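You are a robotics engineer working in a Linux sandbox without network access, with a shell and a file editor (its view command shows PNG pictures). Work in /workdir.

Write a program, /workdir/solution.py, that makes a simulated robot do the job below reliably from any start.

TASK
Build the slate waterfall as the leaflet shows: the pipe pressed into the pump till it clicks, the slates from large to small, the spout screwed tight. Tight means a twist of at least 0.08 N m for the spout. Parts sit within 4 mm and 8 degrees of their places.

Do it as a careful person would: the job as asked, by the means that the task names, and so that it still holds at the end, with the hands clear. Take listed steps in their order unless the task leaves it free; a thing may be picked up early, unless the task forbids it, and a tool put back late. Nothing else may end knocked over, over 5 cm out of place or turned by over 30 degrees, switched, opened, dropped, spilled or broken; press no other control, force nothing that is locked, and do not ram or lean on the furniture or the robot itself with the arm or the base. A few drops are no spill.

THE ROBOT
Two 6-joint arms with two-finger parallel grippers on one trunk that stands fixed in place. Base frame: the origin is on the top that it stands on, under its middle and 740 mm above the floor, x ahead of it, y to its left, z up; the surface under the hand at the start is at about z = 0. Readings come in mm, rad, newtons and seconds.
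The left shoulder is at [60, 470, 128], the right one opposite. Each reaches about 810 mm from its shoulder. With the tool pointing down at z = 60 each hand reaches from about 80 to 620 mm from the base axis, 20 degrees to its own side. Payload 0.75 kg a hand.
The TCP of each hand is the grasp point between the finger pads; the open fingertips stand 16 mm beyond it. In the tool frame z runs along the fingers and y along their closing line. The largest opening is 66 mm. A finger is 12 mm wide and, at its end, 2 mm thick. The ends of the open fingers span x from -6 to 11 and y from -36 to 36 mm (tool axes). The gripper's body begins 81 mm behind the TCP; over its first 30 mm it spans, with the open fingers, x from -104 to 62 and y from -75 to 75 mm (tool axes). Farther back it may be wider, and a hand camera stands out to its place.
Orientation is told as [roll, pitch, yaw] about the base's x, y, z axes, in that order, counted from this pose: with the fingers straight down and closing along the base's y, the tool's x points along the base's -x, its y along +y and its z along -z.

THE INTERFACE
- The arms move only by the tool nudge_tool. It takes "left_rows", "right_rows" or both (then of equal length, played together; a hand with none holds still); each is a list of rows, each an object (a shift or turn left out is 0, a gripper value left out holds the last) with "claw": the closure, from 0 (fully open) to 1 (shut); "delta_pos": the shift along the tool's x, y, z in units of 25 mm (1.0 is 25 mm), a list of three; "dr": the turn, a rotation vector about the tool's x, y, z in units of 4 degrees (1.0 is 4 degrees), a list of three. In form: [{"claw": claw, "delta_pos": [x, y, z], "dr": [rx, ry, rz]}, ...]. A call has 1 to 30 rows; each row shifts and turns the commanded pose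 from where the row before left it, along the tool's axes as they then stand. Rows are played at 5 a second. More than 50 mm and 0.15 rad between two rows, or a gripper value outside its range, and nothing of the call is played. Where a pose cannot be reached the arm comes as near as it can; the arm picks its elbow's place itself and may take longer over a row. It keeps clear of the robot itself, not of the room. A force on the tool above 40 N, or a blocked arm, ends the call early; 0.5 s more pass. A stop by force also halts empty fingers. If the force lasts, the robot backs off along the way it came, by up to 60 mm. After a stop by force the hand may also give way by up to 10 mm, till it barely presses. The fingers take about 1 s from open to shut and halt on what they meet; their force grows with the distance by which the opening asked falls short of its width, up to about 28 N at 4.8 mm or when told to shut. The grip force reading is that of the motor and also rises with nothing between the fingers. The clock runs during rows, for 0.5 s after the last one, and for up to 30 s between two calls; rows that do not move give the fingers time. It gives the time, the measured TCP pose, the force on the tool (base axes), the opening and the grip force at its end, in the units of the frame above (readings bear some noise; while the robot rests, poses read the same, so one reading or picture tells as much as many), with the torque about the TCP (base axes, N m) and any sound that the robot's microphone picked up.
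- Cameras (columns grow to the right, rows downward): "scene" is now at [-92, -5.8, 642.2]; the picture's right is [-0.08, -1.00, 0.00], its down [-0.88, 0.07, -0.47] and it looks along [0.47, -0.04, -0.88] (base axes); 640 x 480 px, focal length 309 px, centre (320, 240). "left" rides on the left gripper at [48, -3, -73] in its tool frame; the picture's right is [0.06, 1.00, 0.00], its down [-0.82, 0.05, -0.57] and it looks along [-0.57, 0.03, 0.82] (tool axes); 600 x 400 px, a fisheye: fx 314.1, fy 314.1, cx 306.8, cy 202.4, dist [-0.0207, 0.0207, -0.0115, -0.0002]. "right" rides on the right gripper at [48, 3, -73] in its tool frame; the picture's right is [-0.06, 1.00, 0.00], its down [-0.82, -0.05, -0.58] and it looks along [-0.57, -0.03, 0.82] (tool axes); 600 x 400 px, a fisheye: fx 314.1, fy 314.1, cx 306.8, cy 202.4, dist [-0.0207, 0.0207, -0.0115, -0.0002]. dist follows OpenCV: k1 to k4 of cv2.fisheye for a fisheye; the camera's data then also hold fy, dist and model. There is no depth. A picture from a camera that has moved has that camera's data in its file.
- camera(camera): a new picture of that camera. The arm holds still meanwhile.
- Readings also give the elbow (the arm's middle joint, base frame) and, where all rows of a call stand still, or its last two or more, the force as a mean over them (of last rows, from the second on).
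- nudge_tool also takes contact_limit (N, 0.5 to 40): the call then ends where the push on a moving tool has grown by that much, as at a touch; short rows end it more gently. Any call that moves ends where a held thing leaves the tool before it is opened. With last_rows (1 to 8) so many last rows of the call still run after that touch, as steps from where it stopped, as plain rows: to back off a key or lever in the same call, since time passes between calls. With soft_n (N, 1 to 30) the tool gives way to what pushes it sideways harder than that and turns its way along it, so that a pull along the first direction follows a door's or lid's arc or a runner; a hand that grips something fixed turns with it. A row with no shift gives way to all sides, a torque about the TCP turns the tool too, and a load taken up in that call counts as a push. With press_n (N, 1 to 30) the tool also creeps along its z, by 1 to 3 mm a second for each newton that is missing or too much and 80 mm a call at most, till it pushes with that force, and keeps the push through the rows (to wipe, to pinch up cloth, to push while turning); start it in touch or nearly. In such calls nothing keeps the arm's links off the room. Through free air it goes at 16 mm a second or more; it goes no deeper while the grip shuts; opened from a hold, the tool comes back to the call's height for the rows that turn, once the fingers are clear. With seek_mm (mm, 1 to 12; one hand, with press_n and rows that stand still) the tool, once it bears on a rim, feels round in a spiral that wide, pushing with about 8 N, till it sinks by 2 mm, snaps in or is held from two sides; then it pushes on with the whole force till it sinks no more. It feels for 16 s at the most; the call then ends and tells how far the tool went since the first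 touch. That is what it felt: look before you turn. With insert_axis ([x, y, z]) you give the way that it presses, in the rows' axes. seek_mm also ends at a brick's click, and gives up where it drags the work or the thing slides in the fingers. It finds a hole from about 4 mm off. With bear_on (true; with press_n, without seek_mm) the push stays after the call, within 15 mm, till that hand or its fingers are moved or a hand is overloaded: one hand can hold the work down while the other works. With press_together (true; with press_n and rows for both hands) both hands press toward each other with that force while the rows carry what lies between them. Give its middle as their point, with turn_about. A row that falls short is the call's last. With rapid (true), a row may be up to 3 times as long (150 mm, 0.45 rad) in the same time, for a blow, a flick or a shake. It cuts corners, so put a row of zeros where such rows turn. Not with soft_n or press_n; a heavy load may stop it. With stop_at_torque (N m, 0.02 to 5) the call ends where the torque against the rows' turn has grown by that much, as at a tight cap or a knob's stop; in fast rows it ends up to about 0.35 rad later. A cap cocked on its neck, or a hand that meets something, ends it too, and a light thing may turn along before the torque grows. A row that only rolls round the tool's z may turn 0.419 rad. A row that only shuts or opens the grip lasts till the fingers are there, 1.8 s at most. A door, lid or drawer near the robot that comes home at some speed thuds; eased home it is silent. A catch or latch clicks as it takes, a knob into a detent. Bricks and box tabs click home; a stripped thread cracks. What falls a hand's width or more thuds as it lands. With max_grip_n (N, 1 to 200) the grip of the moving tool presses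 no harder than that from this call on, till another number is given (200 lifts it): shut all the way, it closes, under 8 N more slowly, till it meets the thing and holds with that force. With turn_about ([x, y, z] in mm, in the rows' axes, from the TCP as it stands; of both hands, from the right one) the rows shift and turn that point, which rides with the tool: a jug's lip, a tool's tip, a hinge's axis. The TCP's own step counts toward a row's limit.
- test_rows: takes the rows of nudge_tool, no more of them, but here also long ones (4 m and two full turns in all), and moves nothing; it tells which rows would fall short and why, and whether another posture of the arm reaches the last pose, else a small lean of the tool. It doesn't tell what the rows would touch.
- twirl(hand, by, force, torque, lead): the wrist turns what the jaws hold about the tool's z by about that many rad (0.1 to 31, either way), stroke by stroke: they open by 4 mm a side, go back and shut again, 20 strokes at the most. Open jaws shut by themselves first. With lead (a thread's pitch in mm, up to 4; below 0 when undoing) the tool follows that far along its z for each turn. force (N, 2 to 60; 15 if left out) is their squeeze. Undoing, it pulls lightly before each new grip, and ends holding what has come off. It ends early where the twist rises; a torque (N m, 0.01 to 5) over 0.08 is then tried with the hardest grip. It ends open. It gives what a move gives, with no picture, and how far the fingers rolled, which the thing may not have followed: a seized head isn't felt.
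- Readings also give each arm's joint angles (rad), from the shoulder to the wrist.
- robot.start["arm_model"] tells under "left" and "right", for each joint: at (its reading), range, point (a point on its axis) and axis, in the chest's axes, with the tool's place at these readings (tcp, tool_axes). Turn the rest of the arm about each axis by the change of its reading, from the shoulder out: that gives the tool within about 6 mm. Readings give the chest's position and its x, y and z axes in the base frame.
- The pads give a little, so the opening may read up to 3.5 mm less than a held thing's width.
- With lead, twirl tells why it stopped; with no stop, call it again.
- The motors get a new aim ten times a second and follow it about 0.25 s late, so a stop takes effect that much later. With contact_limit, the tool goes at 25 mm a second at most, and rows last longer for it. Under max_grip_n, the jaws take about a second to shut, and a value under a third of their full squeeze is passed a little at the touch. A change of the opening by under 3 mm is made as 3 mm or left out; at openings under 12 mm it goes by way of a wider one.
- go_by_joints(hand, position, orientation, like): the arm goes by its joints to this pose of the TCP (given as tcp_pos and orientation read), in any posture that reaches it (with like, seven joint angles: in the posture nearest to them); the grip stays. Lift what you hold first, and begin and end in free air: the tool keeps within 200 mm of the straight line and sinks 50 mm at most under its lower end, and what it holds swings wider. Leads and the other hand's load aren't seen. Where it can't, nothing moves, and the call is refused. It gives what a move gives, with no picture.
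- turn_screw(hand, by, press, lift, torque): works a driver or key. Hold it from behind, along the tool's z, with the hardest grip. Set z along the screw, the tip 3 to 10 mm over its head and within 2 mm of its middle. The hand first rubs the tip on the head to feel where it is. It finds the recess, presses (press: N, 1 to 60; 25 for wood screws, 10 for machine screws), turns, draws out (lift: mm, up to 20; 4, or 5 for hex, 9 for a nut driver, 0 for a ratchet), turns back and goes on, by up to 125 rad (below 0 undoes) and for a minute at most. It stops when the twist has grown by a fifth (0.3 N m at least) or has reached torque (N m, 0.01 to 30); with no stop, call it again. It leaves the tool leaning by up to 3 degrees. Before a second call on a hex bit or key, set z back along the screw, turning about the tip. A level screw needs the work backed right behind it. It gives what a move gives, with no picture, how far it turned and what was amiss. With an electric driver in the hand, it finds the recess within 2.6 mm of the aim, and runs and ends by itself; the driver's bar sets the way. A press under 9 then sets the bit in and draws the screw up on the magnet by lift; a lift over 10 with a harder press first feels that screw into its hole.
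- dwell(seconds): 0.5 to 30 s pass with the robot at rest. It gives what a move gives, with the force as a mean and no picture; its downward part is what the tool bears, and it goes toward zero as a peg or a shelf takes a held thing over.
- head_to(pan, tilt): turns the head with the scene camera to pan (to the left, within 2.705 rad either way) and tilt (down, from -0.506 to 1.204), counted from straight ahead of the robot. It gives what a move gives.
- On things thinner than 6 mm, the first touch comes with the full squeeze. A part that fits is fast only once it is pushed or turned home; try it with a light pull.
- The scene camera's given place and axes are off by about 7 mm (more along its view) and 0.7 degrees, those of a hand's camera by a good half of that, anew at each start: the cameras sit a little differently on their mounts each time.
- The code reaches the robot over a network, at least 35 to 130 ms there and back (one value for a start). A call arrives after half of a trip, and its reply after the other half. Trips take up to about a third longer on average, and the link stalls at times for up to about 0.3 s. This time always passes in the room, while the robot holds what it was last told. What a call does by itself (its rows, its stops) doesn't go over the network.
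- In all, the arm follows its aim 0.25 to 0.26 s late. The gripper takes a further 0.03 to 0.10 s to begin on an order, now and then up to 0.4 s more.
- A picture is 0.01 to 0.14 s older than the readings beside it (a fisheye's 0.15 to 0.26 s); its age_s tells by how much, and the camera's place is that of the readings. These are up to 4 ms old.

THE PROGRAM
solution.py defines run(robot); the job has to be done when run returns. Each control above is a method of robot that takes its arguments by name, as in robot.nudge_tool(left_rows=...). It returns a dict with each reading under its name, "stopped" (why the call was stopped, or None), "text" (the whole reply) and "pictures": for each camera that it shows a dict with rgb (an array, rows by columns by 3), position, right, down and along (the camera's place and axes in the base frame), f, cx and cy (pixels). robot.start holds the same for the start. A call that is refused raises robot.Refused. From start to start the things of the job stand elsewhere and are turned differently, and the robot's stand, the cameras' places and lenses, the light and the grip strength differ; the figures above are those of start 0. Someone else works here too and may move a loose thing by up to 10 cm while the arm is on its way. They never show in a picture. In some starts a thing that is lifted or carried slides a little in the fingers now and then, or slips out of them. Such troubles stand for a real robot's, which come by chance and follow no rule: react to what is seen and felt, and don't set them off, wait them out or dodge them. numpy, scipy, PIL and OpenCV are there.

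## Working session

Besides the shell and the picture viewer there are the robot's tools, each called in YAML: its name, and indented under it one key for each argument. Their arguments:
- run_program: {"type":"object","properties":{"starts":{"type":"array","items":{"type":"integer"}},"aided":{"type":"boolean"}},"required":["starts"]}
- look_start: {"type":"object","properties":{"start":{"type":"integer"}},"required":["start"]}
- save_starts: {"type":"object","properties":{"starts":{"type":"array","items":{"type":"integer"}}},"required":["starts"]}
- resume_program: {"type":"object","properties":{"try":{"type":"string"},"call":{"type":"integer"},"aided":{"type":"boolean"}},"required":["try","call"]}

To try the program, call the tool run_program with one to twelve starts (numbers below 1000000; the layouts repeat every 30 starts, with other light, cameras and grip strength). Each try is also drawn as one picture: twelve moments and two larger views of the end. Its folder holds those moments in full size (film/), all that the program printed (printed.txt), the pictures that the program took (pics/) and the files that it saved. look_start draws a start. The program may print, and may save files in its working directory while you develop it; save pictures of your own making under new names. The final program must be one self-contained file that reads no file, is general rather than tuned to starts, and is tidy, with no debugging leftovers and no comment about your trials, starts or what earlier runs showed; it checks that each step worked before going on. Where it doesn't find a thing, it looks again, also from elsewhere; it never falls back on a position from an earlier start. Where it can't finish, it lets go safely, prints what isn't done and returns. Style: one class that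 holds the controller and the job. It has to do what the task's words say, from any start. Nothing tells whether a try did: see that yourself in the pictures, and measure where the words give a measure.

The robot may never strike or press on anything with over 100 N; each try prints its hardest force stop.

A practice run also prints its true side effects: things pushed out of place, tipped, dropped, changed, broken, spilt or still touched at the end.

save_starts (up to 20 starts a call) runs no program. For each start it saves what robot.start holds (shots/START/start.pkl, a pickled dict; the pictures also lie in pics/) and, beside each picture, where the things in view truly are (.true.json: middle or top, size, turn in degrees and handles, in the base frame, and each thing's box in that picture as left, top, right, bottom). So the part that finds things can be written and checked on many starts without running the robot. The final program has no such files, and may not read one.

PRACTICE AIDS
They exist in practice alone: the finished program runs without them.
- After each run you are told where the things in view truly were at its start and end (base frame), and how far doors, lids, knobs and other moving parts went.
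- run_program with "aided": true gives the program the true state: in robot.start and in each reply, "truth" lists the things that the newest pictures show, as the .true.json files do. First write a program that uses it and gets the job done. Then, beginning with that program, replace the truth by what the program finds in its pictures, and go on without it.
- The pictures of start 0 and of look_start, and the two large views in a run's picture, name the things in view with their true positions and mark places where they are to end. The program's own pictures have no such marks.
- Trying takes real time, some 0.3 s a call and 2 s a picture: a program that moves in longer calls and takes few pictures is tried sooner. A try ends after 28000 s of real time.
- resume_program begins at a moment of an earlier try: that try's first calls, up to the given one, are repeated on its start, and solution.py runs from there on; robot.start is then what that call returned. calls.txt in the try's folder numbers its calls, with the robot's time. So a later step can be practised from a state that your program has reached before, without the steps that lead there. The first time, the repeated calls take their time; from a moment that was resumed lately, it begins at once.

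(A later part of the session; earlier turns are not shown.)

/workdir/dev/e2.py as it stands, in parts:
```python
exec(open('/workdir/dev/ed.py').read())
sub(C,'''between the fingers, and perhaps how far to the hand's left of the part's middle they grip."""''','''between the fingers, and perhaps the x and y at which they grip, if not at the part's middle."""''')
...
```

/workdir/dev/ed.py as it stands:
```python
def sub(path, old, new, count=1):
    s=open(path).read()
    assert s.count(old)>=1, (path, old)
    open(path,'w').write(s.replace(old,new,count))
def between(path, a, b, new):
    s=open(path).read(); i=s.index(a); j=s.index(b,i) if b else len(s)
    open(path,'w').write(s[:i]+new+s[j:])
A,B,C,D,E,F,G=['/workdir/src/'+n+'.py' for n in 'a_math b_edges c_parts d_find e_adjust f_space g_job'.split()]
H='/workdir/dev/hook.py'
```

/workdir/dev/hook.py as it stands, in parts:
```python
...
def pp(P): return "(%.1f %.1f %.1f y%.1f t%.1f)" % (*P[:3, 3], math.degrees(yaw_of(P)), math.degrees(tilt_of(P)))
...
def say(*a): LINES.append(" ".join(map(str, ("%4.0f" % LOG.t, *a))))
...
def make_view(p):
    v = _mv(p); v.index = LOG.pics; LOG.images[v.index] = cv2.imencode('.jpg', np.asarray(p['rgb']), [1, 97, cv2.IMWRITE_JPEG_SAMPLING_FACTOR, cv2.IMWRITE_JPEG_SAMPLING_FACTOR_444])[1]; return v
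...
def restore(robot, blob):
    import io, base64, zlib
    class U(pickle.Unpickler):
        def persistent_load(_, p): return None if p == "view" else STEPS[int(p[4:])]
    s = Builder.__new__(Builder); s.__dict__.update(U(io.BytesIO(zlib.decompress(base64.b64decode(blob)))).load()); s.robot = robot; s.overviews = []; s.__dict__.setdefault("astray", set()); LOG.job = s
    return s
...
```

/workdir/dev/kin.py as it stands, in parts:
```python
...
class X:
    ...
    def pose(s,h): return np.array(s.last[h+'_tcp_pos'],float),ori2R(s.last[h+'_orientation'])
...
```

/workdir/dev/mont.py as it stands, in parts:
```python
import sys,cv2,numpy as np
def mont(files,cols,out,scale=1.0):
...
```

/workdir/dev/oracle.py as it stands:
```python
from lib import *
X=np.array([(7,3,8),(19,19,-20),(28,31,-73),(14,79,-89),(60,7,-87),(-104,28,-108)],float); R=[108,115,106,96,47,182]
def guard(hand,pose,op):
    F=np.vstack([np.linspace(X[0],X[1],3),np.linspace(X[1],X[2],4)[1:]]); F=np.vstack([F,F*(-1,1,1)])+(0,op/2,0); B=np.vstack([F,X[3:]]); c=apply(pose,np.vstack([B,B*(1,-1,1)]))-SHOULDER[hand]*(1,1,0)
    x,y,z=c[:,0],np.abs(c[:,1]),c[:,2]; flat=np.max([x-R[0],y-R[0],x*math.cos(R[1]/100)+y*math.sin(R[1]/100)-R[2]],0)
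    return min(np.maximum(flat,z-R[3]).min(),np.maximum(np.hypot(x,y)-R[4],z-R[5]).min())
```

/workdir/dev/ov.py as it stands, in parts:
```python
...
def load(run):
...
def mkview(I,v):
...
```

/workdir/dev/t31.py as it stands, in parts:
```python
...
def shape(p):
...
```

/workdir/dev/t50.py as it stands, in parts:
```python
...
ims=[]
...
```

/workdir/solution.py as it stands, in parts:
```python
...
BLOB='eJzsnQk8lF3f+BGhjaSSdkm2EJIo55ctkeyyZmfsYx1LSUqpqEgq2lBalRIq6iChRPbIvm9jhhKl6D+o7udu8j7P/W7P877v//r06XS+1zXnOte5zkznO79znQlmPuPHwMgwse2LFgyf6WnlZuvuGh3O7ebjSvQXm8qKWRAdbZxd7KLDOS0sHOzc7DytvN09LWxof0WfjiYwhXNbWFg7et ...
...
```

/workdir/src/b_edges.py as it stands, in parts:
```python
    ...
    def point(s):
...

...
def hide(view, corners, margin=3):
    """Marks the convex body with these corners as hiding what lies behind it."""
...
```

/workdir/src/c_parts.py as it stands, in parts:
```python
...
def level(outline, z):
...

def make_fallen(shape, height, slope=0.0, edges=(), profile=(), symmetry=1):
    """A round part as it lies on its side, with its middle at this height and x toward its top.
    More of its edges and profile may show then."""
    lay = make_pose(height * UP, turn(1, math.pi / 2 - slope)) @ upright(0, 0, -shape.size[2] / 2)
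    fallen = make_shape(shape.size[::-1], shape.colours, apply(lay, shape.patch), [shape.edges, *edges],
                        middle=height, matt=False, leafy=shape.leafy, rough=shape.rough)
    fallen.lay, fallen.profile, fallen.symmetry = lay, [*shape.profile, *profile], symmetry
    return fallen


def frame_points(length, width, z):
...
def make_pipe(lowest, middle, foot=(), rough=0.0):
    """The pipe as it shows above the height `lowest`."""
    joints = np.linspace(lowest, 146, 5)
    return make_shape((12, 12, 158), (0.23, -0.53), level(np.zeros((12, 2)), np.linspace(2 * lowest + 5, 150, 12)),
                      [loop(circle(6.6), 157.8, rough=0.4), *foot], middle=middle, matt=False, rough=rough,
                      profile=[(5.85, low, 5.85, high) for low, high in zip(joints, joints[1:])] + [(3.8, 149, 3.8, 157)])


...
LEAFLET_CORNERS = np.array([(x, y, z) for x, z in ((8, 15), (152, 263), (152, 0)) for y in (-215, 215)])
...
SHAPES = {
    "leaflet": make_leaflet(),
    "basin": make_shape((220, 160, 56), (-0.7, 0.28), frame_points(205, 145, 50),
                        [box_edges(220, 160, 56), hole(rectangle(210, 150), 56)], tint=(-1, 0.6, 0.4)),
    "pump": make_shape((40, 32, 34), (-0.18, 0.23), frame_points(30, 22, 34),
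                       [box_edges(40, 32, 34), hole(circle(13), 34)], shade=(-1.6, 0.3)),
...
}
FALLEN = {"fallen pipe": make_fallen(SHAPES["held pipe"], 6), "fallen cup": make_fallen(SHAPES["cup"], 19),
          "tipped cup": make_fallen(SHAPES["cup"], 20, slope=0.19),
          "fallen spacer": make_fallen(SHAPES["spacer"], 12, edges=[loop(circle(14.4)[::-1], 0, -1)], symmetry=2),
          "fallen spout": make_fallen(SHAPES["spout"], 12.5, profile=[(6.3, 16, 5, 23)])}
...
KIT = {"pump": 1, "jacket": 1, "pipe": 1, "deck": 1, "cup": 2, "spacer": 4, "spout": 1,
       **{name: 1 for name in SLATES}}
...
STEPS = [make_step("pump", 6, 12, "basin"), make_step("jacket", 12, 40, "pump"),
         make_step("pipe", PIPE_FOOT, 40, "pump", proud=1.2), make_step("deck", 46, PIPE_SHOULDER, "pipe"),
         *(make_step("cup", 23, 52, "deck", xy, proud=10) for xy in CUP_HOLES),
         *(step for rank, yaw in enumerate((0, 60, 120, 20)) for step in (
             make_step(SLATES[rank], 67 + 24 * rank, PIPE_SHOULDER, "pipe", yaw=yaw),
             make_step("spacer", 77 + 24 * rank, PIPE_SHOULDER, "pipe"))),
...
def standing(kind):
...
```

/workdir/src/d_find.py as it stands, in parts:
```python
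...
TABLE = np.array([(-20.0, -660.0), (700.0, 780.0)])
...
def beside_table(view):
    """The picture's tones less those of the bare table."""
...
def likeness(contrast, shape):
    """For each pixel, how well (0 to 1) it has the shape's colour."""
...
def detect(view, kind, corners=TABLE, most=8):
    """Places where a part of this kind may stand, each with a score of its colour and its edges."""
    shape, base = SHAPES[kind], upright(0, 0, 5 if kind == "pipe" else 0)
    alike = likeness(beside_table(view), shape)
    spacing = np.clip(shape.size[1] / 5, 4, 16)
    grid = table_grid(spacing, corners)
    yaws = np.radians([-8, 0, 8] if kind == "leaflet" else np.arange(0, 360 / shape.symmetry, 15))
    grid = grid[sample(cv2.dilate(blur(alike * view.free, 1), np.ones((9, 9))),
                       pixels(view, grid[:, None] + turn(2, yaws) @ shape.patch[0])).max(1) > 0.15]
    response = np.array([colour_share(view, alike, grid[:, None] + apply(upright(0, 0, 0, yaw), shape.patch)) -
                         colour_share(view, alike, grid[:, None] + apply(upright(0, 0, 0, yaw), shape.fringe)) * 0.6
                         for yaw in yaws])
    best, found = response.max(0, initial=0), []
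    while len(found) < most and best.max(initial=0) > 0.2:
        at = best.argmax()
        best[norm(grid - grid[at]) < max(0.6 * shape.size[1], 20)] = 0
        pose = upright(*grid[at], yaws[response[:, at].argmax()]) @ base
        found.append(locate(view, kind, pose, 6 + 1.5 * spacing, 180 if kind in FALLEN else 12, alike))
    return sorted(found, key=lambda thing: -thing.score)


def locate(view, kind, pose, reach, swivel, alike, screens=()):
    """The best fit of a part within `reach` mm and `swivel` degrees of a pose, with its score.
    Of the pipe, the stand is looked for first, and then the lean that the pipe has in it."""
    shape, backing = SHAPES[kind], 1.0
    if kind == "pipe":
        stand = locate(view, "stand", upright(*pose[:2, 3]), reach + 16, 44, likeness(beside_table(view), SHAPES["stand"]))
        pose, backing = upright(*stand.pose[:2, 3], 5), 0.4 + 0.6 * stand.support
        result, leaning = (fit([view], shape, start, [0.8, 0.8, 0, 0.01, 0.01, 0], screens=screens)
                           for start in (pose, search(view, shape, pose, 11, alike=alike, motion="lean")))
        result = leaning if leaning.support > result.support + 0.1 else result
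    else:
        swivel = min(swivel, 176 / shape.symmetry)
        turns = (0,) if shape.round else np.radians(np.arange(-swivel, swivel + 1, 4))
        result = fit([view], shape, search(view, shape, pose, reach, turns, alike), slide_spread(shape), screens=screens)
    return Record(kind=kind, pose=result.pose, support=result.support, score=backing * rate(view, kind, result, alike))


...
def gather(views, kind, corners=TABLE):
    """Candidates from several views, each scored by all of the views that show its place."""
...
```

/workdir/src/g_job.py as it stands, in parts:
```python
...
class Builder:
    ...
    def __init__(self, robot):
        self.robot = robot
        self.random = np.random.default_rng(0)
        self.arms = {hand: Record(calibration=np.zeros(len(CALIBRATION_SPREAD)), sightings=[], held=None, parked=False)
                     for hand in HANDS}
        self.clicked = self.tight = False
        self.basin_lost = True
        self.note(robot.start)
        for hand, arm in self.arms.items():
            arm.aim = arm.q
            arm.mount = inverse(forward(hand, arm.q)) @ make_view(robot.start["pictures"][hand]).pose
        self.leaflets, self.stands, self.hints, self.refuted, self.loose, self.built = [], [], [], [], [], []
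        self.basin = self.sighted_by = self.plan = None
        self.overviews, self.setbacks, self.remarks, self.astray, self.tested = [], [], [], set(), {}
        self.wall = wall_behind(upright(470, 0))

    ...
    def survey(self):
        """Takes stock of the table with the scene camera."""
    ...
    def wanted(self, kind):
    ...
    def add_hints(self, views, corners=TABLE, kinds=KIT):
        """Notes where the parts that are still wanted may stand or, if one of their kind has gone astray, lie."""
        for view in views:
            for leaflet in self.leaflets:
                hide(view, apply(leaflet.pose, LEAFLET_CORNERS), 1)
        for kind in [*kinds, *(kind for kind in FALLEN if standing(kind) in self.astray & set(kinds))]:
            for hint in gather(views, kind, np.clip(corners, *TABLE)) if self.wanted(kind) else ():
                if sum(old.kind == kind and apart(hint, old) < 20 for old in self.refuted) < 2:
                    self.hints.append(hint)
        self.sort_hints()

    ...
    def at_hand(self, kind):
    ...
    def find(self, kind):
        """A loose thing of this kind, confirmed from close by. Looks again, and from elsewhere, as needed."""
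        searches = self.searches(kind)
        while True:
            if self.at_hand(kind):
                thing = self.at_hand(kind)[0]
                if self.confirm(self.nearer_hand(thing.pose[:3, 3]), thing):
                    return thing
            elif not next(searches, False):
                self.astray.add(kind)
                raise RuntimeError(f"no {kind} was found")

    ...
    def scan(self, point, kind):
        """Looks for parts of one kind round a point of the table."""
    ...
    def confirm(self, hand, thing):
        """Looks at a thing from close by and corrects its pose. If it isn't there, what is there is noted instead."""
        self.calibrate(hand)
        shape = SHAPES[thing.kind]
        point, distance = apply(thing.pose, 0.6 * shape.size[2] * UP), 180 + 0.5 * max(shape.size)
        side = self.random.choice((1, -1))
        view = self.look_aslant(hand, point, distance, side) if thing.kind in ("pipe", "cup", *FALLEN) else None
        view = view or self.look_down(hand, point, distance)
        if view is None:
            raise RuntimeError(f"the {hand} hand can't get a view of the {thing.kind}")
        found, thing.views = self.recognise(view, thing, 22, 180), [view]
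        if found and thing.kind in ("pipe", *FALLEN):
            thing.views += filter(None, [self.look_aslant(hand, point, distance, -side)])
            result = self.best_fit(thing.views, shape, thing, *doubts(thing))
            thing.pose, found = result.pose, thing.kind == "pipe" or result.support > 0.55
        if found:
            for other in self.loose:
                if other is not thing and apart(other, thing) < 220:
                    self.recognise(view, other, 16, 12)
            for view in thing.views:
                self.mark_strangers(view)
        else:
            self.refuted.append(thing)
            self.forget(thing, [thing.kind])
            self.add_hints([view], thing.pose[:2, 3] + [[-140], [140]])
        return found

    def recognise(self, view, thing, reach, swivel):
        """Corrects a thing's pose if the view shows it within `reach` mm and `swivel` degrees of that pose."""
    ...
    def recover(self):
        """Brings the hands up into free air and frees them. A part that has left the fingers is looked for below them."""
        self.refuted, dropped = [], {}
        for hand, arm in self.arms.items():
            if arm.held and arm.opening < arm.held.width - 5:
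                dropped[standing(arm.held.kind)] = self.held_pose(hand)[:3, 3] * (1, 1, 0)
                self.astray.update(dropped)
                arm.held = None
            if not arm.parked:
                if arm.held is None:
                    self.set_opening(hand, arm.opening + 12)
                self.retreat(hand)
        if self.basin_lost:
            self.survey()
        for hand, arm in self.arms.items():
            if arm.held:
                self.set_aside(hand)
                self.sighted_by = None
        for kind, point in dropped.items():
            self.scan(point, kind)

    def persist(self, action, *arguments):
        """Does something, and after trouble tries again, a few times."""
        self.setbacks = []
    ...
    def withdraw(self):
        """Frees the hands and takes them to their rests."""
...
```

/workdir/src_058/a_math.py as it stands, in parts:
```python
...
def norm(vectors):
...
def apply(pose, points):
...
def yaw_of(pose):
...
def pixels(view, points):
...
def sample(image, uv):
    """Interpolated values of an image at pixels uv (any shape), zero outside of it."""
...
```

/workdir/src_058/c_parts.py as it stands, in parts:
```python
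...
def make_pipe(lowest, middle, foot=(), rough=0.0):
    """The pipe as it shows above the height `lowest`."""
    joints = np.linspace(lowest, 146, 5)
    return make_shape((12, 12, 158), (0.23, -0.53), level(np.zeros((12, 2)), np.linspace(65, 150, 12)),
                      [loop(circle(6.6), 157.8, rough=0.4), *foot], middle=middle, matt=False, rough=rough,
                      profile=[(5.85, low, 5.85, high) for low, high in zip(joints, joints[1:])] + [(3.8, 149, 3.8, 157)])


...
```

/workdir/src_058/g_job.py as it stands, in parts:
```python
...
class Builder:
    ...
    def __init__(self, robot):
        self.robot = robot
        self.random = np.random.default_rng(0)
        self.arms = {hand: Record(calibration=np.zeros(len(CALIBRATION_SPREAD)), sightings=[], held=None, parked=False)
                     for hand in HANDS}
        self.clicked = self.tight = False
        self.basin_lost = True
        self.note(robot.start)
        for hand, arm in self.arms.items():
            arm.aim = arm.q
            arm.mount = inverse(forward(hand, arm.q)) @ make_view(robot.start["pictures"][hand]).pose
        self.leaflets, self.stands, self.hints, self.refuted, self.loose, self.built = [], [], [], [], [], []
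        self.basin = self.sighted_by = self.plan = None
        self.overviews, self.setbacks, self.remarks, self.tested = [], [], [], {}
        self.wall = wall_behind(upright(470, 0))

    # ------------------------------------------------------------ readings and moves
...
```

```bash
cd /workdir; cat > /tmp/e4.py <<'EOF'
exec(open('/workdir/dev/ed.py').read())
sub(G,'''thing = self.at_hand(kind)[0]''','''thing = max(self.at_hand(kind), key=lambda thing: thing.score)''')
sub(D,'''    shape, backing = SHAPES[kind], 1.0
''','''    shape, backing = SHAPES[kind], 0.9 if kind in FALLEN else 1.0
''')
EOF
python3 /tmp/e4.py; cd dev; cat plan.py; cat t44.py; ls ../runs/056_start199 ../runs/056_start199/pics | head -40
```

```text
from lib import *
import json,time
from oracle import guard
def layout(n):
    T={}
    for f in glob.glob('/workdir/shots/%d/pics/*.true.json'%n):
        for t in json.load(open(f))['things']: T[(t['name'],tuple(t['centre']))]=t
    return list(T.values())
LEAF=pickle.load(open('/workdir/dev/leaf.pkl','rb'))
def job(T,n_):
    s=Builder.__new__(Builder); s.random=np.random.default_rng(0)
    s.arms={h:Record(calibration=np.zeros(19),sightings=[],held=None,parked=True,q=PARKED[h],opening=66) for h in HANDS}
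    s.leaflets,s.stands,s.hints,s.refuted,s.loose,s.built,s.setbacks=[],[],[],[],[],[],[]; s.sighted_by=None; s.wall=wall_behind(upright(490,0)); s.n=0
    def acc(h,path,op): s.n+=1; return min(guard(h,forward(h,q),op) for q in path)>4
    s.accepted=acc
    s.overviews=[]
    for t in T:
        k=kind(t['name'])
        if k=='basin': s.basin=Record(kind=k,pose=tpose(t),step=None); s.built=[s.basin]
        elif k in KIT: s.loose.append(Record(kind=k,pose=tpose(t)))
        elif k=='leaflet': s.leaflets.append(Record(kind=k,pose=upright(t['centre'][0]-76,t['centre'][1])))
    s.leaflets=[Record(kind='leaflet',pose=upright(*xy)) for xy in LEAF[n_]]; s.wall=wall_behind(s.leaflets[0].pose)
    return s
import lib; lib.clutter=lambda v: np.zeros((9,9),np.float32)
def cramp(s,p,pose):
    q=s.joints_for(p.hand,pose@p.grip.pose); return guard(p.hand,forward(p.hand,q),p.grip.width+11)
def check(s,name):
    out=[]
    for st in STEPS:
        th=[t for t in s.loose if t.kind==st.kind]
        if th:
            t=th[0]; p=s.plan_direct(t,st); r=None
            if p is None or p.cost>=7: r=s.plan_relay(t,st)
            direct=p is not None and (r is None or p.cost<r.cost+2); b=p if direct else r
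            if b is None: out.append("NONE %s(%.0f,%.0f)"%(st.kind,*t.pose[:2,3]))
            else:
                c=(cramp(s,b,b.start),cramp(s,b,b.end))
                if b.cost>7 or min(c)<12: out.append("%s%s(%.0f,%.0f) w%d l%d c%.1f g%.0f/%.0f"%(st.kind,'' if direct else '*',*t.pose[:2,3],b.grip.width,b.grip.lean,b.cost,*c))
            s.loose=[x for x in s.loose if x is not t]
        else: out.append('?'+st.kind[:4])
        s.built.append(Record(kind=st.kind,pose=s.goal(st),step=st))
    print(name,"basin",s.basin.pose[:2,3],"%.0f"%math.degrees(yaw_of(s.basin.pose)),'tests',s.n,'; '.join(out),flush=True)
if __name__=='__main__':
    for n in map(int,sys.argv[1:]): check(job(layout(n),n),n)
from ov import *
import lib
sys.modules['solution']=lib
def rest(path):
    class U(pickle.Unpickler):
        def persistent_load(_, p): return None if p == "view" else STEPS[int(p[4:])]
    s=Builder.__new__(Builder); s.__dict__.update(U(open(path,'rb')).load()); s.overviews=[]; return s
s=rest(glob.glob('/workdir/runs/055_start161/ck_05_*')[0])
S=pickle.load(open('/workdir/runs/055_start161/steps.pkl','rb'))
pipe=s.part('pipe').pose; print(pipe[:3,3], apply(pipe,158*UP))
for r in S:
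    if 566<r['t']<582:
        s.arms['right'].q=r['q']; T=s.tool('right')
        c,rad=arm_balls('right',r['q']+joint_errors(r['q'],s.arms['right'].calibration),hand_balls(36.8))
        g=gaps(c,rad,boxes_of(s.part('pipe')))[0]; g2=gaps(c,rad,s.obstacles(s.part('pipe'),*[t for t in s.loose if t.kind=='cup']))[0]
        print('%.0f'%r['t'],r['miss'],r['force'],'pipe top in tool',apply(inverse(T),apply(pipe,158*UP)),'gap',g.min(),g.argmin(),g2.min(),g2.argmin())
../runs/056_start199:
calls.txt
ck_00_51.pkl
ck_01_135.pkl
ck_02_198.pkl
ck_03_286.pkl
ck_04_364.pkl
ck_05_424.pkl
ck_06_487.pkl
ck_07_551.pkl
ck_08_622.pkl
ck_09_709.pkl
ck_10_770.pkl
ck_11_836.pkl
ck_12_1009.pkl
ck_13_1058.pkl
ck_14_1108.pkl
ck_15_1154.pkl
ck_tight_1200.pkl
film
film.png
fits.pkl
log.txt
pics
printed.txt
solution.py
steps.pkl

../runs/056_start199/pics:
000_left.json
000_left.png
000_right.json
000_right.png
000_scene.json
000_scene.png
007_scene.json
007_scene.png
010_scene.json
010_scene.png
013_scene.json
```

```bash
cd /workdir/dev; cat > t52.py <<'EOF'
import glob,pickle,sys,json
for _f in sorted(glob.glob('/workdir/%s/[a-z]_*.py'%sys.argv[1])): exec(compile(open(_f).read(),_f,'exec'))
from PIL import Image
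out={}
for run in sorted(glob.glob('/workdir/runs/056_*')+glob.glob('/workdir/runs/055_*')):
    V=[]
    for f in sorted(glob.glob(run+'/pics/*_scene.json'))[1:4]:
        d=json.load(open(f)); d['rgb']=np.array(Image.open(f[:-4]+'png').convert('RGB')); V.append(make_view(d))
    out[run]=[(h.kind,h.pose[:2,3],h.score) for k in [*KIT,'basin','leaflet'] for h in gather(V,k) if h.score>.45]
pickle.dump(out,open('/tmp/det_%s.pkl'%sys.argv[1],'wb'))
EOF
cat ../runs/056_start199/pics/007_scene.json | head -c 600; (python3 t52.py src & python3 t52.py src_058; wait); python3 - <<'EOF'
import pickle,numpy as np
a,b=(pickle.load(open('/tmp/det_%s.pkl'%s,'rb')) for s in('src_058','src'))
for r in a:
    d=lambda A,B:[(k,p.round().tolist(),round(s,2)) for k,p,s in A if not any(k==k2 and np.linalg.norm(p-p2)<8 and abs(s-s2)<.06 for k2,p2,s2 in B)]
    print(r[-12:],len(a[r]),len(b[r]),'OLD only',d(a[r],b[r]),'NEW only',d(b[r],a[r]))
EOF
```

```text
{"position": [-91.9, -28.7, 647.8], "right": [-0.3884, -0.9215, 0.0], "down": [-0.7763, 0.3272, -0.5388], "along": [0.4965, -0.2093, -0.8424], "f": 327.6, "cx": 320.0, "cy": 240.0, "age_s": 0.03}055_start151 32 32 OLD only [('small slate', [95.0, 165.0], np.float32(0.55)), ('leaflet', [514.0, 265.0], np.float32(0.48))] NEW only [('small slate', [99.0, 163.0], np.float64(0.46)), ('leaflet', [535.0, -690.0], np.float64(0.63))]
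055_start159 42 42 OLD only [] NEW only []
055_start160 37 37 OLD only [] NEW only []
055_start161 29 29 OLD only [] NEW only []
055_start162 31 31 OLD only [] NEW only []
055_start165 40 40 OLD only [] NEW only []
056_start162 34 34 OLD only [] NEW only []
056_start193 33 33 OLD only [] NEW only []
056_start194 33 33 OLD only [] NEW only []
056_start196 45 45 OLD only [] NEW only []
056_start198 31 31 OLD only [] NEW only []
056_start199 33 33 OLD only [] NEW only []
056_start200 45 45 OLD only [] NEW only []
056_start201 36 36 OLD only [] NEW only []
```

```bash
cd /workdir; cat > dev/exp14.py <<'EOF'
def _run(robot):
    s = restore(robot, BLOB)
    s.astray = {"cup", "spacer", "spout", "pipe"}
    for st in STEPS[2:]: s.persist(s.complete, st)
    s.withdraw(); print(s.remarks)
EOF
./mkexp runs/058_start199/ck_laid_177.pkl exp14.py
```

```text
runs/058_start199/ck_laid_177.pkl
```

resume_program:
  try: "058_start199"
  call: 375
  aided: true

```text
start 199: the program ran to its end; ended at 731 s after 54 calls; force stops 0; side effects: none; picture: runs/059_start199/film.png
truly, at the start (base frame, mm): waterfall basin middle [374.0, 29.0, 28.0], turned -180.0 degrees; cordless pump middle [438.0, -109.0, 17.0], turned 130.0 degrees; filter jacket middle [146.0, 256.0, 13.0], turned 100.0 degrees; basin deck middle [395.0, 289.0, 11.0], turned -92.0 degrees; largest slate middle [167.0, 36.0, 5.0], turned 28.0 degrees; spacer middle [435.0, -380.0, 7.0], turned -167.0 degrees; large slate middle [434.0, -213.0, 5.0], turned 149.0 degrees; spacer middle [242.0, -381.0, 7.0], turned 150.0 degrees; middle slate middle [138.0, -151.0, 5.0], turned -47.0 degrees; spacer middle [333.0, -379.0, 7.0], turned 176.0 degrees; small slate middle [324.0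, -312.0, 5.0], turned 169.0 degrees; spacer middle [534.0, -273.0, 7.0], turned -161.0 degrees; smallest slate middle [528.0, -460.0, 5.0], turned -15.0 degrees; plant cup middle [193.0, -61.0, 33.0], turned 66.0 degrees; plant cup middle [345.0, -441.0, 33.0], turned 67.0 degrees; riser pipe middle [273.0, 376.0, 84.0], turned -80.0 degrees
truly, at the end (base frame, mm): waterfall basin middle [374.0, 29.0, 28.0], turned -180.0 degrees; cordless pump middle [373.0, 29.0, 23.0], turned 180.0 degrees; filter jacket middle [374.0, 28.0, 25.0], turned 180.0 degrees; basin deck middle [395.0, 289.0, 11.0], turned -92.0 degrees; largest slate middle [167.0, 36.0, 5.0], turned 28.0 degrees; spacer middle [435.0, -380.0, 7.0], turned -167.0 degrees; large slate middle [434.0, -213.0, 5.0], turned 149.0 degrees; spacer middle [242.0, -381.0, 7.0], turned 150.0 degrees; middle slate middle [138.0, -151.0, 5.0], turned -47.0 degrees; spacer middle [333.0, -379.0, 7.0], turned 176.0 degrees; small slate middle [324.0, -312.0, 5.0], turned 169.0 degrees; spacer middle [239.0, -255.0, 12.0], turned -45.0 degrees; smallest slate middle [528.0, -460.0, 5.0], turned -15.0 degrees; plant cup middle [193.0, -61.0, 33.0], turned 66.0 degrees; plant cup middle [93.0, 148.0, 20.0], turned 51.0 degrees; riser pipe middle [146.0, 179.0, 6.0], turned -161.0 degrees
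y", line 2198, in g
    try: r = f(self, *a, **k)
             ~^^^^^^^^^^^^^^^
  File "solution.py", line 1343, in confirm
    found, thing.views = self.recognise(view, thing, 22, 180), [view]
                         ~~~~~~~~~~~~~~^^^^^^^^^^^^^^^^^^^^^^
  File "solution.py", line 1362, in recognise
    alike = likeness(beside_table(view), SHAPES[thing.kind])
                     ~~~~~~~~~~~~^^^^^^
  File "solution.py", line 646, in beside_table
    return view.tones - (np.median(tan, 0) if len(tan) > 20 else (4.8, 0.2, -0.3)).astype(np.float32)
                        ^^^^^^^^^^^^^^^^^^^^^^^^^^^^^^^^^^^^^^^^^^^^^^^^^^^^^^^^^^^^^^^^^
AttributeError: 'tuple' object has no attribute 'astype'

rec 2 tests 0 END t=731 cpu=59 pics=16
```

```bash
cd /workdir; sed -i 's/return view.tones - (np.median(tan, 0) if len(tan) > 20 else (4.8, 0.2, -0.3)).astype(np.float32)/return view.tones - np.float32(np.median(tan, 0) if len(tan) > 20 else (4.8, 0.2, -0.3))/' src/d_find.py; ./lg 059
```

```text
   0 install ======== pipe
 598 survey -> leaflets [array([526.2,  59.3]), array([349.7, 903.8])] deck(394,294)1.91 large(435,-208)1.82 largest(171,22)0.97 middle(133,-160)0.96 smallest(533,-482)0.93 small(331,-333)0.92 spacer(341,-402)0.88 spacer(248,-404)0.87 spacer(445,-403)0.85 spacer(538,-289)0.82 fallen(332,-199)0.67 cup(348,-464)0.65 cup(188,-68)0.
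 625 confirm -> False right fallen pipe (696.1 -249.3 0.0 y-90.6 t0.0) 0.57 #0
 631 confirm -> False right fallen pipe (696.4 -224.0 0.0 y-91.0 t0.0) 0.53 #1
 637 confirm -> False right fallen pipe (696.2 -272.7 0.0 y-89.9 t0.0) 0.49 #2
 646 confirm -> False right fallen pipe (699.9 -224.5 0.0 y-90.2 t0.0) 0.52 #3
 656 confirm -> False right fallen pipe (699.2 -395.5 0.0 y-90.2 t0.0) 0.49 #4
 666 confirm -> False right fallen pipe (696.9 -202.0 0.0 y-91.5 t0.0) 0.48 #5
 672 confirm -> False right fallen pipe (699.4 -325.6 -0.0 y88.8 t0.0) 0.59 #6
 678 confirm -> False right fallen pipe (700.1 -305.6 0.0 y88.3 t0.0) 0.53 #7
 694 confirm -> False left fallen pipe (572.9 539.6 0.0 y179.5 t0.0) 0.48 #8
 709 confirm -> False left fallen pipe (693.9 574.9 -0.0 y90.9 t0.0) 1.54 #31
 719 confirm -> False left fallen pipe (691.2 615.0 0.0 y89.9 t0.0) 0.59 #32
 719 TROUBLE in confirm the left hand can't get a view of the fallen pipe
 719 recover 
 725 install ======== pipe
 725 TROUBLE in confirm the left hand can't get a view of the fallen pipe
 725 recover 
 726 install ======== pipe
```

```bash
cd /workdir; ls runs/059_start199/pics | tail -12; cd dev; python3 - <<'EOF'
import cv2,glob
from mont import mont
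fs=sorted(glob.glob('/workdir/runs/059_start199/pics/*_scene.png'))[-2:]
ims=[cv2.resize(cv2.imread(f),None,fx=1.4,fy=1.4) for f in fs]
mont(ims,2,'/workdir/view/a.png')
EOF
```

```text
459_right.json
459_right.png
463_left.json
463_left.png
467_left.json
467_left.png
470_left.json
470_left.png
473_left.json
473_left.png
480_left.json
480_left.png
```

View /workdir/view/a.png

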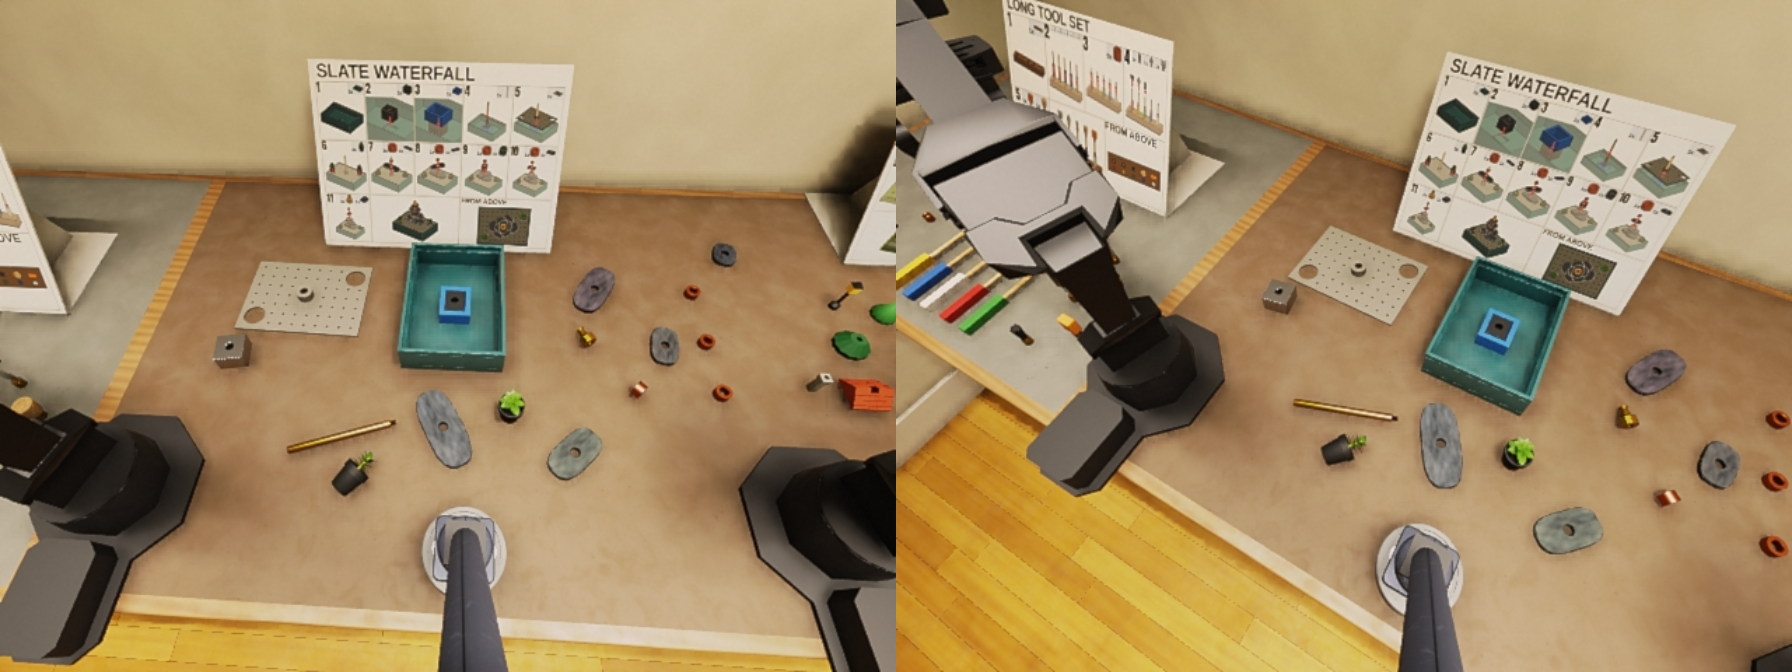

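```bash
cd /workdir/dev; ls ../runs/059_start199/pics/*scene.png; cat > t53.py <<'EOF'
from lib import *
import json
from PIL import Image
V=[]
for f in sorted(glob.glob('/workdir/runs/059_start199/pics/*_scene.json'))[-3:]:
    d=json.load(open(f)); d['rgb']=np.array(Image.open(f[:-4]+'png').convert('RGB')); V.append(make_view(d))
f=lambda L:' '.join('(%.0f %.0f y%.0f %.2f)'%(*x.pose[:2,3],math.degrees(yaw_of(x.pose)),x.score) for x in L[:6])
for k in FALLEN:
    print(k,f(sorted(gather(V,k),key=lambda h:-h.score)))
for v in V:
    L=detect(v,'fallen pipe',[(100,120),(200,240)]); print(f(L))
    if L:
        a=likeness(beside_table(v),SHAPES['fallen pipe']); uv=pixels(v,apply(L[0].pose,SHAPES['fallen pipe'].patch)); print(L[0].support,sample(a,uv),sample(beside_table(v),uv).mean(0))
EOF
python3 t53.py
```

```text
../runs/059_start199/pics/426_scene.png
../runs/059_start199/pics/429_scene.png
../runs/059_start199/pics/432_scene.png
fallen pipe (696 -251 y-91 0.61) (698 -398 y90 0.52) (696 -274 y-90 0.48) (573 540 y179 0.48) (551 540 y0 0.47) (612 539 y179 0.46)
fallen cup (204 -52 y-115 0.25) (84 128 y-90 0.20) (191 -67 y159 0.18) (214 -83 y-25 0.16) (225 -60 y-134 0.16) (102 154 y133 0.15)
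tipped cup (91 140 y-40 0.31) (182 -61 y163 0.22) (190 -83 y-90 0.20) (101 114 y83 0.17) (209 -64 y36 0.14) (400 -690 y37 0.06)
fallen spacer (163 528 y-29 0.70) (323 -387 y-39 0.62) (425 -388 y141 0.60) (659 527 y10 0.60) (232 -389 y135 0.56) (625 528 y9 0.49)
fallen spout (332 -199 y26 0.68) (504 525 y-3 0.63) (169 523 y-30 0.50) (117 230 y-43 0.46) (578 529 y8 0.42) (531 529 y9 0.42)
(141 167 y110 0.55) (137 183 y-72 0.39) (140 176 y-72 0.37) (151 138 y109 0.35) (126 214 y-73 0.29)
0.74971944 [0.86 0.05 0.05 0.15 0.2  0.49 0.55 0.63 0.61 0.52 0.68 0.81] [-0.48  0.12 -0.47]
(154 138 y110 0.45) (145 162 y109 0.45) (143 172 y-72 0.39) (143 172 y-72 0.39) (137 195 y110 0.24) (125 217 y-66 0.22)
0.7368153 [0.   0.   0.71 0.01 0.05 0.06 0.29 0.2  0.71 0.62 0.61 0.73] [-0.22  0.06 -0.24]
(139 198 y107 0.37) (159 135 y109 0.36) (149 169 y-72 0.36) (149 169 y-72 0.35) (133 219 y110 0.19)
0.6930036 [0.26 0.28 0.27 0.26 0.2  0.13 0.18 0.18 0.35 0.82 0.   0.  ] [-0.09  0.03 -0.24]
```

```bash
cd /workdir; cat > /tmp/e5.py <<'EOF'
exec(open('/workdir/dev/ed.py').read())
sub(D,'''    yaws = np.radians([-8, 0, 8] if kind == "leaflet" else np.arange(0, 360 / shape.symmetry, 15))
''','''    yaws = np.radians([-8, 0, 8] if kind == "leaflet" else
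                      np.arange(0, 360 / shape.symmetry, min(15, 60 * shape.size[1] / shape.size[0])))
''')
sub(C,'''level(np.zeros((12, 2)), np.linspace(2 * lowest + 5, 150, 12)),''','''level(np.zeros((12, 2)), np.linspace(65, 150, 12)),''')
sub(C,'''def make_fallen(shape, height, slope=0.0, edges=(), profile=(), symmetry=1):''','''def make_fallen(shape, height, slope=0.0, edges=(), profile=(), patch=None, symmetry=1):''')
sub(C,'''apply(lay, shape.patch), [shape.edges, *edges],
                        middle=height,''','''apply(lay, shape.patch) if patch is None else patch,
                        [shape.edges, *edges], middle=height,''')
sub(C,'''make_fallen(SHAPES["held pipe"], 6), "fallen cup": make_fallen(SHAPES["cup"], 19),
          "tipped cup"''','''make_fallen(SHAPES["held pipe"], 6, patch=frame_points(140, 7, 6)),
          "fallen cup": make_fallen(SHAPES["cup"], 19), "tipped cup"''')
EOF
python3 /tmp/e5.py; cd dev; python3 t53.py | head -1; python3 t50.py | grep pipe;  cat > t54.py <<'EOF'
from ov import *
F,I=load(sys.argv[1]); seen=set()
for f in F:
    for v in f['views']:
        if v[0] in seen: continue
        seen.add(v[0]); V=mkview(I,v); c=V.pose[:3,3]-V.pose[:3,2]*V.pose[2,3]/V.pose[2,2]
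        cor=np.clip([c[:2]-220,c[:2]+220],*TABLE)
        print(v[0],c[:2],' '.join('%s(%.0f %.0f y%.0f %.2f)'%(k,*x.pose[:2,3],math.degrees(yaw_of(x.pose)),x.score) for k in sys.argv[2:] for x in detect(V,k,cor)[:3] if x.score>.4))
EOF
python3 t54.py 059_ 'fallen pipe' 'fallen spacer' 'fallen spout'
```

```text
fallen pipe (696 -251 y-91 0.55) (698 -447 y89 0.51) (698 -398 y90 0.47) (573 540 y179 0.42) (625 539 y178 0.42) (696 -272 y-90 0.41)
058_start199 71 pipe 2.3s FALLEN (200 232 y103 0.72/0.97) (194 256 y-77 0.72/0.97) (190 273 y-77 0.68/0.91) UP (156 264 y0 0.00/0.01)
058_start199 72 pipe 2.2s FALLEN (203 222 y-77 0.63/0.84) (200 220 y104 0.54/0.63) (198 244 y-77 0.31/0.38) UP (230 -36 y-0 0.10/0.29) (255 -72 y-0 0.09/0.33)
058_start199 73 pipe 2.3s FALLEN (202 220 y-77 0.62/0.93) (202 221 y103 0.53/0.72) (196 239 y-74 0.38/0.68) UP (-0 41 y0 0.15/0.68) (-31 -86 y0 0.11/0.36) (-36 72 y0 0.09/0.29)
4 [ 766.19 -210.4 ] fallen pipe(699 -421 y-90 0.48) fallen pipe(704 -223 y-91 0.45) fallen pipe(700 -376 y-93 0.41)
5 [ 760.04 -176.06] fallen pipe(699 -386 y90 0.47) fallen pipe(701 -158 y-93 0.45) fallen pipe(701 -147 y-93 0.44)
6 [ 759.35 -219.96] fallen pipe(702 -141 y-94 0.54) fallen pipe(699 -396 y-90 0.50) fallen pipe(705 -173 y-89 0.48)
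7 [ 779.59 -192.58] fallen pipe(700 -348 y-92 0.46) fallen pipe(699 -370 y-92 0.44)
8 [ 759.47 -345.89] fallen pipe(706 -290 y-90 0.42) fallen pipe(702 -365 y-93 0.41) fallen pipe(706 -271 y-90 0.41)
9 [ 775.61 -193.04] fallen pipe(699 -326 y89 0.61) fallen pipe(699 -337 y-91 0.51) fallen pipe(698 -397 y89 0.42)
10 [ 764.12 -367.8 ] fallen pipe(699 -335 y90 0.50) fallen pipe(699 -377 y90 0.45) fallen pipe(699 -366 y89 0.44) fallen spacer(703 -217 y-84 0.40)
11 [ 762.36 -350.67] fallen pipe(701 -365 y92 0.43) fallen pipe(699 -345 y-90 0.42) fallen pipe(702 -304 y88 0.40)
12 [651.41 533.3 ] fallen pipe(691 590 y-90 0.70) fallen pipe(692 572 y91 0.64) fallen pipe(692 572 y91 0.64) fallen spacer(650 560 y-89 0.62) fallen spacer(624 560 y-89 0.60) fallen spacer(670 559 y83 0.54) fallen spout(660 553 y88 0.51) fallen spout(649 553 y88 0.44)
13 [767.42 581.73] fallen pipe(694 583 y91 0.53) fallen pipe(694 577 y91 0.53) fallen pipe(694 608 y-88 0.48) fallen spacer(662 560 y-88 0.63) fallen spacer(651 560 y-87 0.50)
14 [750.07 622.7 ] fallen pipe(694 700 y-92 0.48) fallen pipe(694 715 y-93 0.45) fallen pipe(693 667 y-91 0.42)
15 [781.02 649.1 ] fallen pipe(694 707 y-91 0.64) fallen pipe(694 684 y-91 0.59) fallen pipe(695 728 y-92 0.56) fallen spacer(673 560 y-89 0.61) fallen spout(653 553 y87 0.52) fallen spout(660 553 y-90 0.47)
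```

```bash
cd /workdir; cat > /tmp/e6.py <<'EOF'
exec(open('/workdir/dev/ed.py').read())
sub(G,'''        self.overviews, self.setbacks, self.remarks, self.astray, self.tested = [], [], [], set(), {}
''','''        self.overviews, self.setbacks, self.remarks, self.tested = [], [], [], {}
        self.regions = dict.fromkeys(KIT, TABLE)
''')
between(G,'''        """Notes where the parts that are still wanted may stand''','''                if sum(old.kind == kind''','''        """Notes where the parts that are still wanted may be, each looked for in its own region."""
        for view in views:
            for leaflet in self.leaflets:
                hide(view, apply(leaflet.pose, LEAFLET_CORNERS), 1)
        for kind, region in self.regions.items():
            for hint in gather(views, kind, np.clip(corners, *region)) if standing(kind) in kinds and self.wanted(kind) else ():
''')
sub(G,'''                self.astray.add(kind)
''','')
sub(G,'''                self.astray.update(dropped)
''','')
sub(G,'''        for kind, point in dropped.items():
            self.scan(point, kind)
''','''        for kind, point in dropped.items():
            region = np.clip(point[:2] + [[-250], [250]], *TABLE)
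            self.regions.update({fallen: region for fallen in FALLEN if standing(fallen) == kind})
            self.scan(point, kind)
''')
sub(G,'''        """Brings the hands up into free air and frees them. A part that has left the fingers is looked for below them."""''',
'''        """Brings the hands up into free air and frees them. A part that has left the fingers is looked for
        below them, where it may also lie on its side."""''')
sub(G,'''        if view is None:
            raise RuntimeError(f"the {hand} hand can't get a view of the {thing.kind}")
        found, thing.views = self.recognise(view, thing, 22, 180), [view]
''','''        found, thing.views = view and self.recognise(view, thing, 22, 180), [view] if view else []
''')
sub(G,'''            self.add_hints([view], thing.pose[:2, 3] + [[-140], [140]])''','''            self.add_hints(thing.views[:1], thing.pose[:2, 3] + [[-140], [140]])''')
sub(H,'s.__dict__.setdefault("astray", set());','s.__dict__.setdefault("regions", dict.fromkeys(KIT, TABLE));')
EOF
python3 /tmp/e6.py; cat > dev/exp14.py <<'EOF'
def _run(robot):
    s = restore(robot, BLOB)
    for k, p in (("pipe", (130, 230)), ("cup", (80, 170)), ("spacer", (235, -255)), ("spout", (317, -187))):
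        s.regions.update({f: np.clip(np.array(p) + [[-250], [250]], *TABLE) for f in FALLEN if standing(f) == k})
        s.scan(np.array([*p, 0.]), k)
    say("loose", [(t.kind, pp(t.pose), "%.2f" % t.score) for t in s.loose])
    s.survey()
    for st in STEPS[2:]: s.persist(s.complete, st)
    s.withdraw(); print(s.remarks)
EOF
cd dev; python3 - <<'EOF'
from ov import *
F,I=load('059_'); V=mkview(I,F[0]['views'][0]); print(gather([V],'fallen cup',np.array([[10,10],[10,300.]])), gather([],'cup'))
EOF
cd ..; ./mkexp runs/058_start199/ck_laid_177.pkl exp14.py
```

```text
[] []
runs/058_start199/ck_laid_177.pkl
```

resume_program:
  try: "058_start199"
  call: 375
  aided: true

```text
start 199: the program ran to its end; ended at 2287 s after 1323 calls; force stops 0; side effects: none; picture: runs/060_start199/film.png
truly, at the start (base frame, mm): waterfall basin middle [374.0, 29.0, 28.0], turned -180.0 degrees; cordless pump middle [438.0, -109.0, 17.0], turned 130.0 degrees; filter jacket middle [146.0, 256.0, 13.0], turned 100.0 degrees; basin deck middle [395.0, 289.0, 11.0], turned -92.0 degrees; largest slate middle [167.0, 36.0, 5.0], turned 28.0 degrees; spacer middle [435.0, -380.0, 7.0], turned -167.0 degrees; large slate middle [434.0, -213.0, 5.0], turned 149.0 degrees; spacer middle [242.0, -381.0, 7.0], turned 150.0 degrees; middle slate middle [138.0, -151.0, 5.0], turned -47.0 degrees; spacer middle [333.0, -379.0, 7.0], turned 176.0 degrees; small slate middle [324.0, -312.0, 5.0], turned 169.0 degrees; spacer middle [534.0, -273.0, 7.0], turned -161.0 degrees; smallest slate middle [528.0, -460.0, 5.0], turned -15.0 degrees; plant cup middle [193.0, -61.0, 33.0], turned 66.0 degrees; plant cup middle [345.0, -441.0, 33.0], turned 67.0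 degrees; riser pipe middle [273.0, 376.0, 84.0], turned -80.0 degrees
truly, at the end (base frame, mm): waterfall basin middle [374.0, 29.0, 28.0], turned -180.0 degrees; basin deck middle [374.0, 29.0, 57.0], turned -180.0 degrees; largest slate middle [374.0, 29.0, 72.0], turned -1.0 degrees; large slate middle [374.0, 29.0, 96.0], turned 61.0 degrees; middle slate middle [374.0, 29.0, 120.0], turned -60.0 degrees; small slate middle [374.0, 29.0, 144.0], turned 20.0 degrees; smallest slate middle [374.0, 29.0, 168.0], turned 89.0 degrees; plant cup middle [452.0, 75.0, 56.0], turned 147.0 degrees; plant cup middle [296.0, -17.0, 56.0], turned 145.0 degrees; spout middle [374.0, 29.0, 189.0], turned -69.0 degrees; wiper head middle [55.0, 635.0, 23.0], turned -90.0 degrees; rake head middle [105.0, 695.0, 22.0], turned -90.0 degrees; brush head middle [5.0, 695.0, 20.0], turned -90.0 degrees; spade head middle [205.0, 695.0, 26.0], turned -90.0 degrees; cottage middle [250.0, -685.0, 26.0], turned -90.0 degrees; cottage roof middle [250.0, -590.0, 16.0], turned -90.0 degrees
[]
rec 3 tests 71 END t=2287 cpu=75 pics=130
```

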